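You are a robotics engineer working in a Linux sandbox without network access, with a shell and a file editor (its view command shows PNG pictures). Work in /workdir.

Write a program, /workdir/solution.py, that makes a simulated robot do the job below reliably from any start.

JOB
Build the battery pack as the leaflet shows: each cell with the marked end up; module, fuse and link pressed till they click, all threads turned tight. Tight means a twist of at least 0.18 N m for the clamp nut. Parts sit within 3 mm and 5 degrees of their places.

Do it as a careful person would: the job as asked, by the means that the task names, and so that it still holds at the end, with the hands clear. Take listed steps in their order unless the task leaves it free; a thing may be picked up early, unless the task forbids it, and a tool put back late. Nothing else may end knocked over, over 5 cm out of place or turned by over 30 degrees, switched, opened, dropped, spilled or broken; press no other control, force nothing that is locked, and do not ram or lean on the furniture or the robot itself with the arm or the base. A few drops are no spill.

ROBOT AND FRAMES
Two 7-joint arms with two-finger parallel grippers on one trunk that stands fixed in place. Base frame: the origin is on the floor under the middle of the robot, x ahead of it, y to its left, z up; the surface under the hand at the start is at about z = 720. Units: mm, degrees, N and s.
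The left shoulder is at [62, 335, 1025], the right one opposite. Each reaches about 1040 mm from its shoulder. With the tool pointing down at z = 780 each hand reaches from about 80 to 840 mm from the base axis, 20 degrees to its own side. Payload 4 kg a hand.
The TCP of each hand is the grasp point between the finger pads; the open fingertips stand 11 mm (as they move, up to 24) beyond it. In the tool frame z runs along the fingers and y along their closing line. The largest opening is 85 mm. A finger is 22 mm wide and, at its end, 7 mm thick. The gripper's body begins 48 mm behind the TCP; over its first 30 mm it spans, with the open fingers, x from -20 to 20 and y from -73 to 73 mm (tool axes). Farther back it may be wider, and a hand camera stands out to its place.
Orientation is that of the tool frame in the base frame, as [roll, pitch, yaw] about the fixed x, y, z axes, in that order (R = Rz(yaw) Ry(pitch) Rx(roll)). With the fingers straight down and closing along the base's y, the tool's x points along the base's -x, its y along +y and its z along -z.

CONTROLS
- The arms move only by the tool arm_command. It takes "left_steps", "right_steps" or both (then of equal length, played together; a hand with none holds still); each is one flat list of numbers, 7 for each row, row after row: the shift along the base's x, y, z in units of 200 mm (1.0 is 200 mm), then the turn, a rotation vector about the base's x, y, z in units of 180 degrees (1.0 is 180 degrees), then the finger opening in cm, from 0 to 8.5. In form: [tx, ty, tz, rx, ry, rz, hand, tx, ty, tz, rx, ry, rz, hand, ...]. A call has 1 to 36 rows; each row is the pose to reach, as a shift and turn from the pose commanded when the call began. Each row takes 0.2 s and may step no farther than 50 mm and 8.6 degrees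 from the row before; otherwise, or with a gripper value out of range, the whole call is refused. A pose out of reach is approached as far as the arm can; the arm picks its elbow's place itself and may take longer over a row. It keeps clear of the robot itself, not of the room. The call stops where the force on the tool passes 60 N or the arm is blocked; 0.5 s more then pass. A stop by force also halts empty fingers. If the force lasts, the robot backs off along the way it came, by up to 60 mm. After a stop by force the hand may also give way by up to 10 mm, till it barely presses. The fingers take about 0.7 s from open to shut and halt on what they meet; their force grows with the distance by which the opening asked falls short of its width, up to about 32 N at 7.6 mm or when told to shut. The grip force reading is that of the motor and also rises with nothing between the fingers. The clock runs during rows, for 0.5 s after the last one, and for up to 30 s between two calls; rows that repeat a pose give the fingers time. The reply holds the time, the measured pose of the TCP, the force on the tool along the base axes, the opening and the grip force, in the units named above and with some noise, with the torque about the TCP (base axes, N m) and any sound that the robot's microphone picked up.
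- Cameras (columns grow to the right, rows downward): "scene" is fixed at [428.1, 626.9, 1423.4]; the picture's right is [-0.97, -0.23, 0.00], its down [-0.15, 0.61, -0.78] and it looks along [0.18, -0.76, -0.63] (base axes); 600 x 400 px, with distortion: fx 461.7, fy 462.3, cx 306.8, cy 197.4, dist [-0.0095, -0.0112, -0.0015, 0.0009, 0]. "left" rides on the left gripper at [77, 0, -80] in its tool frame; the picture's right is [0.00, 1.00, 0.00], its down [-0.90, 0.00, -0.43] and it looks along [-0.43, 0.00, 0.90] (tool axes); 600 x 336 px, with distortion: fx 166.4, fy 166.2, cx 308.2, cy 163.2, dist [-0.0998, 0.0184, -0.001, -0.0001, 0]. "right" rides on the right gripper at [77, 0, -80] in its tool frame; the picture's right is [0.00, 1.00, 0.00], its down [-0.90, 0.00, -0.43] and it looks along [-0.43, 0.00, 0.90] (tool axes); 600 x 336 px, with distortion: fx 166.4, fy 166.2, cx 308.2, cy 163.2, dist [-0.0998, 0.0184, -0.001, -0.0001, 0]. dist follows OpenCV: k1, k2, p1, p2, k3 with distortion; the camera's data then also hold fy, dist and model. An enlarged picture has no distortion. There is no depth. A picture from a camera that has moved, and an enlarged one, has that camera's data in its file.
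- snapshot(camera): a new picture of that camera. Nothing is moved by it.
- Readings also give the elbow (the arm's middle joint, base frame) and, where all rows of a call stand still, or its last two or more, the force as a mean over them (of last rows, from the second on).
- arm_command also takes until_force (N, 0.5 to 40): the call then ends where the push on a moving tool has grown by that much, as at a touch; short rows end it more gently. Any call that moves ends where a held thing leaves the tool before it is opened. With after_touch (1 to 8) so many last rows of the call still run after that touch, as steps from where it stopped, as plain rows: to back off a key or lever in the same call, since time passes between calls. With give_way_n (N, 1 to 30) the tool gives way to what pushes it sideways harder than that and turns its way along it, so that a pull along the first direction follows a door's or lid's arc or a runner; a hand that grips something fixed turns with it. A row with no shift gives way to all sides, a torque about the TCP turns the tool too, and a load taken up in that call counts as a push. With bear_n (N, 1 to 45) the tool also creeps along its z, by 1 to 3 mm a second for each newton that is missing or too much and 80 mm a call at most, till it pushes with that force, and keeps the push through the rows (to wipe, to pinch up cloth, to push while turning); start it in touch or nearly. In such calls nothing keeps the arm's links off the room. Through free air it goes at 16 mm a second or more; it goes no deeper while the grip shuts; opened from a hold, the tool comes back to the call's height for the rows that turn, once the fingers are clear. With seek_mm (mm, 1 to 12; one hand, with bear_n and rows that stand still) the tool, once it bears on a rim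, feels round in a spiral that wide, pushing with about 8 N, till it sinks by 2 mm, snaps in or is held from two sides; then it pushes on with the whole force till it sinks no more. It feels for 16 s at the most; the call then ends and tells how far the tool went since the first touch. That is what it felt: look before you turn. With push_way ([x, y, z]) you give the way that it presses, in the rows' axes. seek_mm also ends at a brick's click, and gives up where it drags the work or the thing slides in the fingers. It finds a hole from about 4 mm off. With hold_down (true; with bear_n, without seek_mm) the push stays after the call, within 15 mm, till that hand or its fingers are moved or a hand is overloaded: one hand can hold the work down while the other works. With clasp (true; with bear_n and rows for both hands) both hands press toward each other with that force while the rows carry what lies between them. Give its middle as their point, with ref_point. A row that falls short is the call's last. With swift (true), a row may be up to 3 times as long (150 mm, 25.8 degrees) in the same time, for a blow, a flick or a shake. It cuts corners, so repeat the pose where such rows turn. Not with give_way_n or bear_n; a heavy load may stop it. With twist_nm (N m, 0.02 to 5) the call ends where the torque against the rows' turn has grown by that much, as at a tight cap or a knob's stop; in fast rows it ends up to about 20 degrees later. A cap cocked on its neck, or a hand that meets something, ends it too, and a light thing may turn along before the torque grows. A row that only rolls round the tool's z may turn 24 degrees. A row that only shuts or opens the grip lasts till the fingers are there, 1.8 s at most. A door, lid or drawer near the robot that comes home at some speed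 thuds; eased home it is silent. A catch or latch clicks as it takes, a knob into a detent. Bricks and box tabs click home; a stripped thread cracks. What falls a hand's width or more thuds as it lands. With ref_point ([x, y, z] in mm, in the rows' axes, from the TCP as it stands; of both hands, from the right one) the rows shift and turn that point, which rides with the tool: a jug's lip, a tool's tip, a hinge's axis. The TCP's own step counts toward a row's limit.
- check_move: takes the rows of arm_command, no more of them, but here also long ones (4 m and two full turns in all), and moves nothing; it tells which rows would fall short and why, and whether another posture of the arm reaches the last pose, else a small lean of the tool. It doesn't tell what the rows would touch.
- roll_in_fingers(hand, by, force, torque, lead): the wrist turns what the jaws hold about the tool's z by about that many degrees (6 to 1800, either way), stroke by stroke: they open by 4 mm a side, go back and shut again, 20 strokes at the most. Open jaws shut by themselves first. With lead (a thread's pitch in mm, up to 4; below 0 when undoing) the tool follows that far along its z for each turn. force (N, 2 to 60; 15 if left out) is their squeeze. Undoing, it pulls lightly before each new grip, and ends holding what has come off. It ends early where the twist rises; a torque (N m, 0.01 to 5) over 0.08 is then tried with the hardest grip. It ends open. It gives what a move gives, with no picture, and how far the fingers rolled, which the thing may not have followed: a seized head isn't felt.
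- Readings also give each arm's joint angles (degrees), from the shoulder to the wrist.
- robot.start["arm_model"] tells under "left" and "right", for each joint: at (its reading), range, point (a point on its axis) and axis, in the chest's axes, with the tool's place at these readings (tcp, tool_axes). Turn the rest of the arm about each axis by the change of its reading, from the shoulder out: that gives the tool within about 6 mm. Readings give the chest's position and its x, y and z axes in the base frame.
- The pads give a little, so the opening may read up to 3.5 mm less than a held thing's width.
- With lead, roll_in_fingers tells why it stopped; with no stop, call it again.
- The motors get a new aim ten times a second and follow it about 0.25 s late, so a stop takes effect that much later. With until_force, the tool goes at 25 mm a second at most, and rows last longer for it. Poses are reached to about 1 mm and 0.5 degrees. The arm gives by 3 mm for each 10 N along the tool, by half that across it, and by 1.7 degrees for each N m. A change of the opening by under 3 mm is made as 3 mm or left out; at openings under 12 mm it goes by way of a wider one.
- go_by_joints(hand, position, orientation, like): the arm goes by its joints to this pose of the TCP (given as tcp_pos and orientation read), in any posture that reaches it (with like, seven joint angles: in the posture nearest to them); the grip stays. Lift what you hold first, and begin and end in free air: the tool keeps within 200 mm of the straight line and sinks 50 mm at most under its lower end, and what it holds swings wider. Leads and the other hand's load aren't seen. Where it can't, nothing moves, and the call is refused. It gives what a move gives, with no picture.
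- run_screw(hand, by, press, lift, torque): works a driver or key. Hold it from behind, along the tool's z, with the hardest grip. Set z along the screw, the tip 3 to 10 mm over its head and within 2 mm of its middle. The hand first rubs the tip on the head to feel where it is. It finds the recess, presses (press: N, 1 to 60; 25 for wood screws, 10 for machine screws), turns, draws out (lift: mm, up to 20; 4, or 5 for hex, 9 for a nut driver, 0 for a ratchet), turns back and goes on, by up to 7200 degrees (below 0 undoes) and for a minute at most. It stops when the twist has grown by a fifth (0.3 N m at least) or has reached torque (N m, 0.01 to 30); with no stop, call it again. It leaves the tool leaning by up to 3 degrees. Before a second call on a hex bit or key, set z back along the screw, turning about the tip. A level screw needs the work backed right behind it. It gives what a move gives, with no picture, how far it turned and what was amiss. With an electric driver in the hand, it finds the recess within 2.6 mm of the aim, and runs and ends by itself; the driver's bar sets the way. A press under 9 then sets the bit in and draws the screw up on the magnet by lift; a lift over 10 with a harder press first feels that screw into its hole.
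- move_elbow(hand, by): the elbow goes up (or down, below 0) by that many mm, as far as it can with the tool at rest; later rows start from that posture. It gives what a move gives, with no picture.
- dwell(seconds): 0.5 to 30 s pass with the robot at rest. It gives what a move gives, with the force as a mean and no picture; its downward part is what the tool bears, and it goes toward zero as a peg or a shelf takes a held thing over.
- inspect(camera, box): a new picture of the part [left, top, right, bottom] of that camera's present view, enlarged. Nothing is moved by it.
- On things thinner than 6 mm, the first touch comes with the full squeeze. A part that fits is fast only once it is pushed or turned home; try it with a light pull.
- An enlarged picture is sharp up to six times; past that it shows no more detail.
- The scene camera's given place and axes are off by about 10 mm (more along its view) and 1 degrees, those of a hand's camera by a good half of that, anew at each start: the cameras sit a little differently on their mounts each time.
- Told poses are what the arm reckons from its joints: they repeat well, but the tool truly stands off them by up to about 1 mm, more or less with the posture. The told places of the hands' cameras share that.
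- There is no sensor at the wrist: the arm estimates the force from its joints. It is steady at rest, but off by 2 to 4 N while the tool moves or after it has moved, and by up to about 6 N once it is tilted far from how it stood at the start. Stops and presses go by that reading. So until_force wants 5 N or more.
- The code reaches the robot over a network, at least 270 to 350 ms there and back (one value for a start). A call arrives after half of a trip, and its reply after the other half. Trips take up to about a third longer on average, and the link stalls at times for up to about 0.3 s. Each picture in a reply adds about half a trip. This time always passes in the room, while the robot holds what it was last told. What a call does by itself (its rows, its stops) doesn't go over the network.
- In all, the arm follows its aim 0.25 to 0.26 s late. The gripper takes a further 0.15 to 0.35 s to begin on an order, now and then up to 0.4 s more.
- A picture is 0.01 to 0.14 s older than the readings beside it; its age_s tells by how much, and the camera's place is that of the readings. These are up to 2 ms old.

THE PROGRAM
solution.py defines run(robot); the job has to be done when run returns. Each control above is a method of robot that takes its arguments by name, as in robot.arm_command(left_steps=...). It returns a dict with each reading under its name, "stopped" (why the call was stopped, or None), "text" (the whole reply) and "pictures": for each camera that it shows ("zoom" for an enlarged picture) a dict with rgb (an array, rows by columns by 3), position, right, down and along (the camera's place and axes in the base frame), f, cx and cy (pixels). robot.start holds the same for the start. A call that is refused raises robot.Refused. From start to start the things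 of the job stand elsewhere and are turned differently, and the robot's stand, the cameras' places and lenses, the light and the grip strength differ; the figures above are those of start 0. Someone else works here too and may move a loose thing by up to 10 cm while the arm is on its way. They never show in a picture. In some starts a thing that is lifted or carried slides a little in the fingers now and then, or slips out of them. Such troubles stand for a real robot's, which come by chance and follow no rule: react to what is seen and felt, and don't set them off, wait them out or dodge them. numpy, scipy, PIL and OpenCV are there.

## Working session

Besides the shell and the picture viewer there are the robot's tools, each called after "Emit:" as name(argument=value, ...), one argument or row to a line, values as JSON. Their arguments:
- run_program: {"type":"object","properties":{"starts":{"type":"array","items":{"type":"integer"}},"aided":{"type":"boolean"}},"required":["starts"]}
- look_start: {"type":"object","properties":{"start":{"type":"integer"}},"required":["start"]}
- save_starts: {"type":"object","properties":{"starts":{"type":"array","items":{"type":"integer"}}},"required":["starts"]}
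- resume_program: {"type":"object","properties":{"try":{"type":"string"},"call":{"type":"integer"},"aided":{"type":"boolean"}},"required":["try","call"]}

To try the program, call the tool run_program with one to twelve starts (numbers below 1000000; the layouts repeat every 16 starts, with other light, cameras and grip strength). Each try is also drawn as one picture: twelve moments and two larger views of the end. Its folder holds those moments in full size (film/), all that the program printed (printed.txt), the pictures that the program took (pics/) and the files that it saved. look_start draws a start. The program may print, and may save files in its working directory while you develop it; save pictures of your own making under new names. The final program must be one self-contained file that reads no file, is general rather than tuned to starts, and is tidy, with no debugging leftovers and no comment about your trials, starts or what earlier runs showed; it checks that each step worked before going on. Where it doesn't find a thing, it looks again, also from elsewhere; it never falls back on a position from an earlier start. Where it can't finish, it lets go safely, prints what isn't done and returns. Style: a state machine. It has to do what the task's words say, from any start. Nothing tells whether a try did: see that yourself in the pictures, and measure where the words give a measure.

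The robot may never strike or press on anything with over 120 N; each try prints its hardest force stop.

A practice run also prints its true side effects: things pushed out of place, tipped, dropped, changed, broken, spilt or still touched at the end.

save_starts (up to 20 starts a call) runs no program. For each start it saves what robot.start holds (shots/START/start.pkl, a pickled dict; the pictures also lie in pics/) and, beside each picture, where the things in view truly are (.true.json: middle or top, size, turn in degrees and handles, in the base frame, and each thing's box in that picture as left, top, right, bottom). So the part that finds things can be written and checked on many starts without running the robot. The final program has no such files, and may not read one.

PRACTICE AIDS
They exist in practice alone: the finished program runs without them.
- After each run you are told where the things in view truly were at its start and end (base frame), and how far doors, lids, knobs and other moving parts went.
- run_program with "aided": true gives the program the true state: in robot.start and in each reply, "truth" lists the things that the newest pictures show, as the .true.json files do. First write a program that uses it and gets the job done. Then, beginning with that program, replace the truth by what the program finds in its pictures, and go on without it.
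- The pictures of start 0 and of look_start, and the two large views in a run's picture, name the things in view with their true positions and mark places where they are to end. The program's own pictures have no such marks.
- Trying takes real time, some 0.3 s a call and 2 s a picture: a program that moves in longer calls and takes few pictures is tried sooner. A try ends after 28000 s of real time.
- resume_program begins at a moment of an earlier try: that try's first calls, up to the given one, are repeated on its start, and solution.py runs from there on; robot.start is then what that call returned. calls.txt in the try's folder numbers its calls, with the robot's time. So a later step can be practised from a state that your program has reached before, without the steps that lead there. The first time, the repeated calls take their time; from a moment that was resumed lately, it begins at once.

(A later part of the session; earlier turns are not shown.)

```bash
cd /workdir; ls src tools; wc -l src/*.py; tools/build.sh
```

```text
src:
a_base.py
b_parts.py
c_view.py
c_vision.py
c_zbench.py
d_hand.py
e_plan.py
f_world.py
g_build.py

tools:
__pycache__
at.sh
build.sh
cal.pkl
calload.py
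ck.py
dev.py
devrun.py
ed.py
exp2.py
exp_base.py
exp_cal.py
exp_push.py
geo.py
holds.py
hs.py
ins.py
lg.sh
meas.py
mont.py
near.py
opt.json
opt.sh
p_l10.py
p_lift.py
p_map.py
p_only.py
p_peel.py
pal.npy
pf.py
plotw.py
py
refit.py
showfit.py
sm.sh
stat.py
sv.py
t_cal.py
t_close.py
t_dims.py
t_find.py
t_mod.py
t_pad.py
t_plan.py
t_strip.py
t_world.py
world.pkl
x0_right.npy
   152 src/a_base.py
   212 src/b_parts.py
   106 src/c_view.py
   403 src/c_vision.py
   138 src/c_zbench.py
   248 src/d_hand.py
   238 src/e_plan.py
   199 src/f_world.py
   618 src/g_build.py
  2314 total
undefined set()
unused ['fit_end_on']
self attrs unknown {'__dict__'}
2315 lines; over 120: 0
```

```bash
cd /workdir; cat src/g_build.py | sed -n 1,420p
```

```text
# ---------------------------------------------------------------- the state machine

CRUISE = TABLE + 118          # gripper and load cross the bench above this height
MOST_SETBACKS, MOST_CHOICES = 14, 60    # without a seat being done
MOST_PRIES = 6
PITCH = 1.0

# Yaw, lean, aim in front of the label, and height of the poses from which a camera is calibrated.
LABEL_STATIONS = [(0, 10, 0, 880), (45, 25, 0, 890), (70, -10, 30, 880), (110, -35, 30, 880), (165, -25, 50, 880)]
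# Position, yaw and lean of the left hand's poses for looking over the bench; the right hand mirrors them.
FRONT_STATIONS = [((600, 400, 910), 0, 0), ((600, 130, 910), 0, 0), ((650, 40, 890), 0, 10)]
BACK_STATIONS = [((620, 200, 910), 130, -15), ((640, 420, 910), 170, -15)]
OUTER_STATIONS = [((620, 570, 910), 120, -10), ((610, 560, 900), 20, 5)]


class Builder:
    """Each state is a method that returns the next state; a Setback leads to the state recover."""

    def __init__(self, robot):
        self.robot = robot
        self.hands = [Hand(robot, "left"), Hand(robot, "right")]
        self.world = World(self.hands)
        self.move = self.hand = self.held = None      # the move under way, its hand, and the part's pose in that
        self.seat = self.subject = None               # the seat being worked on, and the part to be examined next
        self.examined = set()
        self.doubtful = False                         # whether the held part may have missed its socket
        self.setbacks = self.choices = self.done = self.surveys = self.retries = self.pries = 0

    def run(self):
        state = self.unfold
        while state:
            try:
                state = state()
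            except (Setback, self.robot.Refused, ValueError, IndexError) as trouble:
                print(f"Setback in {state.__name__}: {trouble}")
                self.setbacks += 1
                if state == self.finish:
                    break
                state = self.recover if self.setbacks <= MOST_SETBACKS else self.finish
        undone = [seat.name for seat in self.world.seats if not seat.done]
        print("Not done: " + ", ".join(undone) if undone else "The battery pack is built.")

    # -- looking

    def look_from(self, hand, stations):
        """Wide views from the stations, which lie a little elsewhere on each round."""
        views, wander = [], 25 * np.sin(self.surveys * np.array([2.0, 2.7, 0.0]))
        for (x, y, z), yaw, lean in stations:
            hand.travel(pointing(wander + (x, y * hand.side, z), yaw * hand.side, lean), CRUISE)
            views.append(hand.look())
        return views

    def spot_cradle(self, hand, views):
        """Searches the views for the cradle, and goes to the likeliest places till it can read the label."""
        area = grid(spaced(480, 820, 4), spaced(-340, 340, 4))
        turns = [frame(yaw=yaw) for yaw in spaced(-45, 45, 5)]
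        found = [entry for view in views for entry in search(CRADLE, [view], area, [(PLATE, turns)], 2)]
        found += [(0.6, self.world.cradle.pose)] if self.world.cradle else []
        for _, pose in sorted(found, key=lambda entry: -entry[0])[:4]:
            hand.travel(hand.viewpoint(pose[:3, 3], 0, 10, 880), CRUISE)
            view = hand.look(apply(pose, LABEL_CORNERS * [2, 1.55, 1]))
            for sighting in (sight_label(view, pose @ frame(y=aside)) for aside in (0, -48, 48)):
                if unmistakable(sighting):
                    return Part(CRADLE, sighting[0])
        raise Setback("the cradle was not seen")

    def calibrate(self, hand, label_views, tip_views):
        """Finds where the hand's camera truly sits, and how much higher the arm stands than it reckons."""
        camera, pose = hand.camera, self.world.cradle.pose
        for tips in [[]] + [tip_views] * 3:
            found = [(view, sight_label(view, pose)) for view in label_views]
            found = [(view, sighting[1]) for view, sighting in found if sighting]
            if len(found) < 3:
                raise Setback("the cradle's label could not be read")
            pose = fit_camera(camera, found, pose, tips)
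            for view in label_views:
                view.refresh()
        camera.rise = LABEL_HEIGHT - pose[2, 3]
        hand.aim, self.world.cradle.pose = hand.pose, shifted(pose, UP * camera.rise)
        hand.calibrated = True

    def sight_cradle(self, hand, tool):
        """Measures the cradle's pose anew, from near this tool pose where the fingers leave the label in view."""
        near = self.world.cradle.pose.copy()
        near[2, 3] = LABEL_HEIGHT
        screens = [(np.eye(4), gripper_boxes(max(hand.opening, hand.width))[:11])]
        screens += [(self.held, bounds(self.move.part.kind.corners))] if self.holding else []
        steps = grid(spaced(-160, 40, 40), spaced(-120, 120, 40), [0], [0], [0], spaced(-80, 80, 40))
        poses = np.array([hand.within_reach(stepped(tool, step)) for step in steps])
        marks = np.array([readable_marks(hand.camera, inv(near) @ pose, screens) for pose in poses])
        costs = excess(-marks, -7, 1.5) + hand.strain(poses) + norm(steps / ([120] * 5 + [25]), axis=1)
        for _ in range(2):
            vantage = poses[np.argmin(costs + hand.misgivings(poses))]
            hand.travel(vantage, CRUISE, self.load)
            view = hand.look(apply(near, LABEL_CORNERS))
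            sighting = sight_label(view, near)
            if unmistakable(sighting) or sighting and norm(step_between(near, sighting[0])[[0, 1, 5]]) < 8:
                self.world.cradle.pose = fit_label(view, sighting[1], near)
                return
            costs += 5 * (norm(poses[:, :3, 3] - vantage[:3, 3], axis=1) < 50)
        raise Setback("the cradle is not where it was")

    def close_views(self, part):
        """Looks closely at a part from two sides."""
        hand = self.hands[bool(part.pose[1, 3] < 0)]
        self.call_up(hand, 85)
        around = part.pose[:3, 3] + grid(*[[-1, 1]] * 3) * ((130, 130, 10) if part.kind.long else (42, 42, 10))
        height, views = max(CRUISE + 30, part.pose[2, 3] + 80), []
        for yaw, lean in ((0, 15), (150, -25)):
            hand.travel(hand.viewpoint(part.pose[:3, 3], yaw * hand.side, lean, height), CRUISE)
            views.append(hand.look(around))
        return views

    def confirm(self, part, views, guess, play, reach=2.0):
        """The pose of a loose part as these close views show it."""
        pose, score, share = fit_part(part.kind, views, guess, play, reach)
        if score + share < 0.55:
            self.world.ghosts.append(part)
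            raise Setback(f"the {part.kind.name} is not where it was")
        return pose

    def check_hold(self):
        """Sees where the part sits in the fingers; it can slide and turn in the plane of the pads, and a nut rolls."""
        hand, kind = self.hand, self.move.part.kind
        if not self.holding:
            raise Setback(f"the {kind.name} has slipped out of the fingers")
        view = hand.look(apply(hand.pose @ self.held, kind.corners * ([2, 1.1, 2] if kind.long else 1.5)))
        best, least = None, -1.0
        for slide, turn, reach in ((0.5, 0.15, 2), (3.5, 0.5, 4), (3.5, 6, 4)):
            if least < (0.6 if kind is CELL else 1):
                play = [max(slide, 2 * (kind is NUT)), 0.1, slide, 0.05, turn, 0.05]
                pose, share = fit_outline(kind, [view], view.tool @ self.held, play, view.tool[:3, :3], reach)
                if best is None or share > max(least, 0.45):
                    best, least = pose, share + 0.15
        self.held = inv(view.tool) @ best

    # -- handling

    def other(self, hand):
        return self.hands[hand is self.hands[0]]

    def park(self, hand):
        goal = pointing((400, 520 * hand.side, 1020), 30 * hand.side)
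        if norm(hand.aim[:3, 3] - goal[:3, 3]) > 10:
            hand.travel(goal, CRUISE)

    def call_up(self, hand, opening):
        """Parks the other hand and sets this one's opening for its next move."""
        self.park(self.other(hand))
        hand.opening = opening

    @property
    def holding(self):
        return self.held is not None and self.hand.width > 6

    @property
    def load(self):
        """The held part's corners in the tool frame."""
        return apply(self.held, self.move.part.kind.corners) if self.holding else NO_POINTS

    @property
    def goal(self):
        """The tool pose at which the held part is in its seat."""
        return self.world.cradle.pose @ self.move.within @ inv(self.held)

    @property
    def height(self):
        """How far the held part is above its seat."""
        return self.hand.pose[2, 3] - self.goal[2, 3]

    @property
    def foot(self):
        """The held part's frame, shifted down to the level of its lowest point."""
        pose = self.hand.pose @ self.held
        return shifted(pose, UP * (apply(self.hand.pose, self.load)[:, 2].min() - pose[2, 3]))

    def above(self, tool):
        """The pose over this one at which gripper and load clear all that is on the bench."""
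        points = np.vstack([box_corners(gripper_boxes(self.hand.width)), self.load])
        return shifted(tool, UP * max(CRUISE - 6 - apply(tool, points)[:, 2].min(), 0))

    def reach_for(self, hand, tool, what, slack=1.5):
        """Lowers the open fingers round something, ready to stop at a touch."""
        if hand.feel(tool) and hand.pose[2, 3] > tool[2, 3] + slack:
            hand.shunned.append(tool)
            raise Setback(f"the fingers met something beside the {what}")

    def grasp(self, hand, grip, pose):
        """Shuts the fingers on the part that stands at this pose; they open again if it is not there."""
        off = step_between(np.eye(4), inv(pose @ grip.tool) @ hand.pose) * [1, 0, 1, 0, 1, 0]
        opening = hand.opening
        hand.set_opening(0)
        width = hand.width
        if not -4.5 < width - grip.width < 3:
            hand.set_opening(opening)
            hand.shunned.append(hand.aim)
            raise Setback(f"the fingers shut to {width:.0f} mm, not to {grip.width:.0f} mm")
        self.hand, self.held = hand, inv(grip.tool @ stepped(np.eye(4), off))

    def let_go(self, stroke):
        hand, self.held = self.hand, None
        hand.set_opening(self.move.place.grip.width + stroke)
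        hand.lift(HOVER)

    def settle(self):
        """Pushes the held part down lightly, rocking it unless it is nearly at the bottom."""
        if self.height > 2:
            self.hand.rock(self.foot, self.move.part.kind.size)
        else:
            self.hand.bear(9, [self.hand.aim] * 3, slant=0)

    def sticks(self):
        """Whether the held part is so firmly in its socket that a light pull begins to lift the pack."""
        hand, start = self.hand, self.hand.aim
        if self.height > self.move.seat.rim or norm((hand.pose - self.goal)[:2, 3]) > 10:
            return False
        hand.move(shifted(start, UP * 6), 3)
        if hand.reading("force")[2] > -3.5:
            return False
        hand.move(start, 3)
        self.settle()
        hand.ease()
        return True

    def set_fingertips(self, hold, margin=0.0):
        """Sets a hand's shut fingertips on a spot, which may be higher than supposed by the margin."""
        hand = hold.hand
        hand.opening = 0
        hand.travel(shifted(hold.tool, UP * HOVER), CRUISE)
        hand.move(shifted(hold.tool, UP * (margin + 15)), 15)
        hand.feel(shifted(hold.tool, -UP * 4), shift=2.5)
        if not -4 < hand.pose[2, 3] - hold.tool[2, 3] < margin + 4:
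            hand.shunned.append(hold.tool)
            raise Setback("the fingertips did not come down where they should")

    def roll(self, hand, seat, degrees, torque):
        """Turns a nut down till the torque is reached. Returns how far the fingers rolled, and whether it was."""
        rolled = 0.0
        while degrees - rolled > 90:
            hand.use("roll_in_fingers", by=degrees - rolled, force=20, torque=torque, lead=PITCH)
            stroke = abs(hand.reply["fingers rolled"])
            rolled += stroke
            seat.run_down += PITCH * stroke / 360
            if hand.reply["stopped"] or stroke < 5:
                text = hand.reply["text"]
                slipped_at = re.search(r"slip, at about ([\d.]+) N m", text)
                return rolled, float(slipped_at[1]) > 0.8 * torque if slipped_at else "torque asked for" in text
        return rolled, False

    # -- states

    def unfold(self):
        for hand in sorted(self.hands, key=lambda hand: hand.side * hand.aim[1, 3]):
            hand.go_home()
        return self.survey

    def survey(self):
        """Looks over the bench with both hands, and calibrates their cameras on the first round."""
        world, views, thorough = self.world, [], self.surveys > 0
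        for hand in self.hands:
            self.call_up(hand, 85)
            views += self.look_from(hand, FRONT_STATIONS)
            if not hand.calibrated:
                balance_colours(hand.camera, views[-3:])
            if hand is self.hands[0]:
                world.cradle = self.spot_cradle(hand, views[-2:])
            labels, tips = [], []
            for yaw, lean, ahead, height in LABEL_STATIONS[::2 if hand.calibrated else 1]:
                target = apply(world.cradle.pose, (-ahead, 0, 0))
                hand.travel(hand.viewpoint(target, yaw * hand.side, lean, height), CRUISE)
                views.append(hand.look())
                if not hand.calibrated:
                    labels.append(hand.look(apply(world.cradle.pose, LABEL_CORNERS * [2, 1.1, 1])))
                    tips.append(hand.look(apply(hand.pose, ROUND_FINGERTIPS)))
            if labels:
                self.calibrate(hand, labels, tips)
            views += self.look_from(hand, BACK_STATIONS + OUTER_STATIONS * thorough)
        for view in views:
            view.refresh()
        world.take_stock(views, thorough)
        self.examined.clear()
        self.surveys += 1
        return self.choose

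    def choose(self):
        world = self.world
        done = sum(seat.filled + seat.done for seat in world.seats)
        if done > self.done:
            self.done, self.setbacks, self.choices = done, 0, 0
        self.choices += 1
        seat = next((seat for seat in world.seats if not seat.done), None)
        if not seat or self.choices > MOST_CHOICES:
            return self.finish
        if seat.kind is NUT:
            seat = next((nut for nut in world.seats if nut.kind is NUT and not nut.filled), seat)
        self.seat = seat
        if seat.filled:
            return self.tighten if seat.kind is NUT else self.press_home
        if all(part.kind is not seat.kind for part in world.loose):
            return self.check_seat
        unseen = [part for part in world.loose if part not in self.examined and not part.plain_to_see]
        self.subject = next((part for part in unseen if part.kind is seat.kind), None)
        if not self.subject and seat.kind is NUT and world.posts_too_far():
            self.subject = next(iter(unseen), None)
        if not self.subject:
            self.move, self.retries = seat.kind is NUT and world.cradle_move() or world.next_move(seat), 0
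            if not self.move:
                raise Setback(f"no way was found to bring the {seat.name} to its seat")
            self.subject = next((part for part in unseen if part is self.move.part), None)
        if self.subject:
            return self.examine
        if self.move.part.kind is STRIP and self.pries < MOST_PRIES:
            return self.pry
        return self.draw_cradle if self.move.part is world.cradle else self.drag if self.move.dragged else self.fetch

    def examine(self):
        part = self.subject
        views = self.close_views(part)
        for view in views:
            self.world.bench.carve(view)
        part.pose = settled(part.kind, self.confirm(part, views, part.pose, resting_play(part.kind, part.pose), 4))
        self.examined.add(part)
        return self.choose

    def fetch(self):
        """Hovers over the part, measures its place once more, and picks it up."""
        pick, part = self.move.pick, self.move.part
        hand = pick.hand
        self.call_up(hand, pick.grip.width + PICK_STROKE)
        hand.travel(shifted(pick.tool, UP * HOVER), CRUISE)
        view = hand.look(np.vstack([part.points + shift for shift in grid([-14, 14], [-14, 14], [0])]))
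        part.pose = self.confirm(part, [view], pick.pose, level_play(part.kind, pick.pose, 4, 6))
        step = step_between(pick.pose, part.pose)
        if norm(step[:3]) > 5 or norm(step[3:]) > 10:
            return self.choose
        tool = part.pose @ pick.grip.tool
        hand.move(shifted(tool, UP * 45))
        self.reach_for(hand, tool, part.kind.name)
        self.grasp(hand, pick.grip, part.pose)
        hand.move(shifted(hand.aim, UP * HOVER), 10)
        return self.hand_over if self.move.meeting else self.insert if self.move.seat else self.set_down

    def hand_over(self):
        giving, taking = self.move.meeting
        giver, taker = giving.hand, taking.hand
        giver.travel(giving.pose @ inv(self.held), CRUISE, self.load)
        self.check_hold()
        cell = giver.pose @ self.held @ inv(giving.pose) @ taking.pose
        away = cell[:3, 2] * np.sign(taking.grip.tool[2, 3])
        taker.opening = taking.grip.width + 20
        taker.travel(shifted(cell @ taking.grip.tool, away * 110), CRUISE)
        try:
            taker.move(shifted(cell @ taking.grip.tool, away * 45))
            view = taker.look(apply(cell, CELL.corners * [3, 3, 1.3]))
            cell, share = fit_outline(CELL, [view], cell, [1, 1, 1, 0.3, 0.3, 0.05], cell[:3, :3])
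            if share < 0.15:
                raise Setback("the cell is not in the giving hand")
            taker.move(shifted(cell @ taking.grip.tool, away * 35))
            if taker.feel(cell @ taking.grip.tool):
                raise Setback("the taking hand met something")
            self.grasp(taker, taking.grip, cell)
            giver.set_opening(giving.grip.width + 20)
        finally:
            idle = self.other(self.hand)
            idle.move(shifted(idle.aim, away * (110 if idle is taker else -110)), 20)
            self.park(idle)
        return self.insert

    def set_down(self):
        hand, move = self.hand, self.move
        hand.travel(self.above(move.place.tool), CRUISE, self.load)
        self.check_hold()
        tool = move.place.pose @ inv(self.held)
        hand.move(shifted(tool, UP * 40), 20)
        hand.feel(shifted(tool, -UP * 1.5), force=6)
        if hand.pose[2, 3] > tool[2, 3] + 2.5 + 0.5 * self.retries and self.retries < 5:
            hand.shunned.append(move.place.tool)
            raise Setback(f"the {move.part.kind.name} came down on something")
        move.part.pose = move.place.pose
        self.let_go(PICK_STROKE)
        return self.recover if move.retreat else self.choose

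    def drag(self):
        """Draws a part that cannot be gripped where it lies to where it can."""
        move, hand = self.move, self.move.pick.hand
        shift = (move.place.pose - move.pick.pose)[:3, 3]
        self.call_up(hand, 0)
        self.set_fingertips(move.pick)
        hand.bear(7, [hand.aim] * 4 + hand.line(hand.aim, shifted(hand.aim, shift), 3))
        hand.ease()
        hand.lift(HOVER)
        self.setbacks += 1
        return self.unfold

    def pry(self):
        """Squeezes the strip off the clamp if it may be caught there; such a joint gives way only slowly."""
        strip, clamps = self.move.part, [part for part in self.world.loose if part.kind is CLAMP]
        plan = clamps and self.world.prying(strip, clamps[0])
        if not plan:
            return self.drag if self.move.dragged else self.fetch
        if clamps[0] not in self.examined:
            self.subject = clamps[0]
            return self.examine
        squeeze, hold, give = plan
        squeezer, holder = squeeze.hand, hold.hand
        self.move, self.pries = Move(strip, hold, hold, 0), self.pries + 1
        self.examined -= {strip, clamps[0]}
        self.call_up(squeezer, squeeze.grip.width + 2 * PICK_STROKE)
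        holder.opening = hold.grip.width + PICK_STROKE
        for each in (squeeze, hold):
            each.hand.travel(shifted(each.tool, UP * HOVER), CRUISE)
            self.reach_for(each.hand, each.tool, "strip")
        self.grasp(holder, hold.grip, hold.pose)
        squeezer.set_opening(squeeze.grip.width - 13)
        widths = [squeeze.grip.width - 2, squeezer.width]
        while widths[-1] > max(widths) - give and len(widths) < 45:
            squeezer.wait(4)
            widths.append(squeezer.width)
```

```bash
cd /workdir; cat src/g_build.py | sed -n 420,620p
```

```text
            widths.append(squeezer.width)
        squeezer.set_opening(squeeze.grip.width + 2 * PICK_STROKE)
        squeezer.lift(HOVER)
        self.park(squeezer)
        if widths[-1] < max(widths) - 4.5:
            return self.recover
        self.let_go(PICK_STROKE)
        return self.choose

    def draw_cradle(self):
        """Takes the cradle by its fuse socket and draws it over the mat."""
        move, cradle = self.move, self.world.cradle
        hand, grip = move.pick.hand, move.pick.grip
        self.call_up(hand, grip.width + PICK_STROKE)
        self.sight_cradle(hand, shifted(move.pick.tool, UP * 130))
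        tool = cradle.pose @ grip.tool
        hand.travel(shifted(tool, UP * 90), CRUISE)
        hand.move(shifted(tool, UP * 45), 20)
        self.reach_for(hand, tool, "socket", 2)
        self.grasp(hand, grip, cradle.pose)
        stuck = hand.feel(shifted(hand.aim, (move.place.pose - cradle.pose)[:3, 3] * [1, 1, 0]), force=20)
        cradle.pose = hand.pose @ self.held
        self.let_go(PICK_STROKE)
        self.sight_cradle(hand, shifted(hand.aim, UP * 70))
        if stuck:
            raise Setback("the cradle ran into something")
        return self.choose

    def insert(self):
        """Measures cradle and held part from just beside the seat, and lowers the part till it touches."""
        hand, seat = self.hand, self.move.seat
        self.sight_cradle(hand, self.above(self.goal))
        self.check_hold()
        within = self.world.spin_for(self.move, self.held)
        if within is not None:
            self.move.within = within
        elif norm(step_between(self.held, inv(self.move.place.grip.tool))) > 4:
            self.retries += 2
            raise Setback(f"the {seat.name} has slid too far in the fingers")
        tool = self.goal
        hand.travel(hand.within_reach(self.above(tool), LONGEST_REACH), CRUISE - 8, self.load)
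        hand.move(shifted(tool, UP * max(seat.rim + 12, min(self.height, 55))), 20)
        hand.clicked = False
        if not hand.feel(shifted(tool, UP * (seat.rim + 2.5))):
            hand.feel(shifted(tool, -UP * 2), force=8, shift=1.5)
        if not self.holding or self.height > seat.rim + 4:
            hand.shunned.append(tool)
            raise Setback(f"the {seat.name} met something over its seat")
        return self.work_in

    def work_in(self):
        """Rocks the part under a light push, and feels round for the way in if that is not enough."""
        hand, cradle, seat = self.hand, self.world.cradle, self.move.seat
        mouth, strayed = max(seat.mouth, self.height - (seat.rim - seat.mouth) - 0.7), np.zeros(3)
        self.settle()
        if self.height > mouth and not hand.clicked:
            hand.bear(9, [hand.aim] * 2, slant=0, seek_mm=4 if seat.kind is CELL or seat.kind.long else 2.5)
            strayed = (hand.pose - self.goal)[:3, 3] * [1, 1, 0]
            cradle.pose = shifted(cradle.pose, 0.8 * strayed)
            self.settle()
        hand.ease()
        entered = (-3.8 if seat.kind is NUT else -6) < self.height < mouth
        if seat.kind in PUSH_FITS:
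            self.doubtful = norm(strayed) > 3.3 or not entered
            return self.press
        if not entered:
            hand.shunned.append(self.goal)
            raise Setback(f"the {seat.name} stopped {self.height:.1f} mm over its seat")
        return self.screw_on if seat.kind is NUT else self.release

    def screw_on(self):
        """Runs a nut down to just above the strip; run further, it would lever up the other end."""
        self.held = None
        self.roll(self.hand, self.move.seat, 4.3 * 360, torque=0.06)
        return self.release

    def tighten(self):
        """One hand holds the cradle down while the other turns its nut tight."""
        world = self.world
        hand = next(hand for hand in self.hands if not world.nut_of(hand).fast)
        holder, seat = self.other(hand), world.nut_of(hand)
        self.call_up(hand, GRIPS[NUT][0].width + PICK_STROKE)
        turning = Planner(self.hands, NUT, world.bench.wood).places(world.pose_of(seat), hand.side)
        if not turning:
            raise Setback(f"the {seat.name} is out of reach")
        within = inv(world.cradle.pose) @ turning[0].tool
        self.sight_cradle(hand, hand.within_reach(shifted(turning[0].tool, UP * 50)))
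        tool = world.cradle.pose @ within
        hand.travel(hand.within_reach(shifted(tool, UP * 30), LONGEST_REACH), CRUISE - 8)
        self.set_fingertips(world.fingertip_hold([holder], apply(world.cradle.pose, (-22, 106 * holder.side, 0))))
        holder.bear(20, [holder.aim] * 8, hold_down=True)
        self.reach_for(hand, tool, seat.name, 2)
        rolled, seat.fast = self.roll(hand, seat, 5 * 360, torque=0.3)
        hand.lift(30)
        holder.ease()
        holder.lift(HOVER)
        if not seat.fast:
            raise Setback(f"the {seat.name} does not get tight")
        if rolled > 150:
            world.nut_of(holder).fast = False
        return self.choose

    def press(self):
        """Presses the held part into its socket; a leaning hand, which turns under load, only sets it firmly."""
        hand, seat = self.hand, self.move.seat
        hand.press((12, 18) if abs(self.move.place.grip.lean) > 30 else (12, 17, 22, 27, 32), self.goal, self.foot)
        if not hand.clicked:
            self.check_hold()
            if self.doubtful or angle((hand.pose @ self.held)[:3, 2], UP) > 7:
                hand.shunned.append(self.goal)
                self.retries += 1
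                raise Setback(f"the {seat.name} has not clearly gone into its socket")
        return self.release

    def release(self):
        hand, seat, part = self.hand, self.move.seat, self.move.part
        part.pose = hand.pose @ (inv(self.move.place.grip.tool) if self.held is None else self.held)
        self.let_go(RELEASE_STROKE if seat.kind is not NUT else PICK_STROKE)
        view = hand.look(apply(part.pose, part.kind.corners * ([2, 1.3, 2] if part.kind.long else [2, 2, 1.2])))
        if part.kind is CLAMP and norm(overhang(view, part.pose)) > 18:
            part.pose = shifted(part.pose, overhang(view, part.pose))
            self.examined.discard(part)
            return self.choose
        self.world.loose.remove(part)
        seat.fast = seat.kind in PUSH_FITS and hand.clicked
        seat.filled |= stands_at(part.kind, [view], part.pose) or seat.fast or seat.kind is CELL
        return self.choose if seat.filled else self.check_seat

    def check_seat(self):
        """Looks closely at the seat: its part is in it, lies askew on it and counts as loose, or is gone."""
        seat = self.seat
        part = Part(seat.kind, shifted(self.world.pose_of(seat), UP * min(seat.mouth / 2, 2)))
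        views = self.close_views(part)
        seat.filled = stands_at(part.kind, views, part.pose)
        if not seat.filled:
            seat.run_down = 0.0
            lean = 2 if part.kind.long else 8
            part.pose, share = fit_outline(part.kind, views, part.pose, [3, 3, 5, lean, 8, lean / 2], reach=4)
            if share < 0.45:
                raise Setback(f"the {seat.name} is not in its seat")
            self.world.loose.append(part)
            self.examined.add(part)
        return self.choose

    def press_home(self):
        """Presses on the top of a part with shut fingers till it clicks, or has twice been felt to be home."""
        world, seat = self.world, self.seat
        hold = world.fingertip_hold(self.hands, Part(seat.kind, world.pose_of(seat)).top)
        hand = hold.hand
        self.call_up(hand, 0)
        self.sight_cradle(hand, shifted(hold.tool, UP * 110))
        hold = world.fingertip_hold([hand], Part(seat.kind, world.pose_of(seat)).top)
        hand.clicked = False
        self.set_fingertips(hold, seat.rim)
        hand.press((20, 32, 45), hand.pose, hand.pose @ frame(z=tip_length(0)))
        seat.felt_home += hand.pose[2, 3] < hold.tool[2, 3] + 1.5
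        hand.lift(HOVER)
        seat.fast = hand.clicked or seat.felt_home > 1
        if not seat.fast:
            hand.shunned.append(hold.tool)
        return self.choose if seat.fast else self.check_seat

    def recover(self):
        """Lifts the hands clear. A part still held is tried once more or put down; then the robot looks round."""
        if not self.holding:
            self.held = None
        for hand in self.hands:
            hand.ease()
        if self.holding and self.move.seat and self.move.seat.kind in PUSH_FITS and self.sticks():
            self.move.seat.filled = True
            return self.release
        for hand in self.hands:
            if hand.aim[2, 3] < CRUISE + 30:
                hand.lift(CRUISE + 40 - hand.aim[2, 3])
        if self.holding:
            self.retries += 1
            receiver = self.hand is self.move.place.hand
            if self.retries < 3 and self.move.seat:
                return self.insert if receiver else self.hand_over
            move = self.world.move_aside(self.move.part, picks=[self.move.place if receiver else self.move.pick])
            self.move = move or Move(self.move.part, self.move.pick, self.move.pick, 0)
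            self.move.retreat = True
            return self.set_down
        for hand in self.hands:
            hand.back_off()
        return self.unfold

    def finish(self):
        """Clears the hands; a part still held is first lowered till it stands on something."""
        if self.holding:
            self.hand.feel(shifted(self.hand.aim, UP * (TABLE - self.hand.aim[2, 3])), force=6)
            self.let_go(PICK_STROKE)
        for hand in self.hands:
            self.park(hand)
        return None


def run(robot):
    Builder(robot).run()
```

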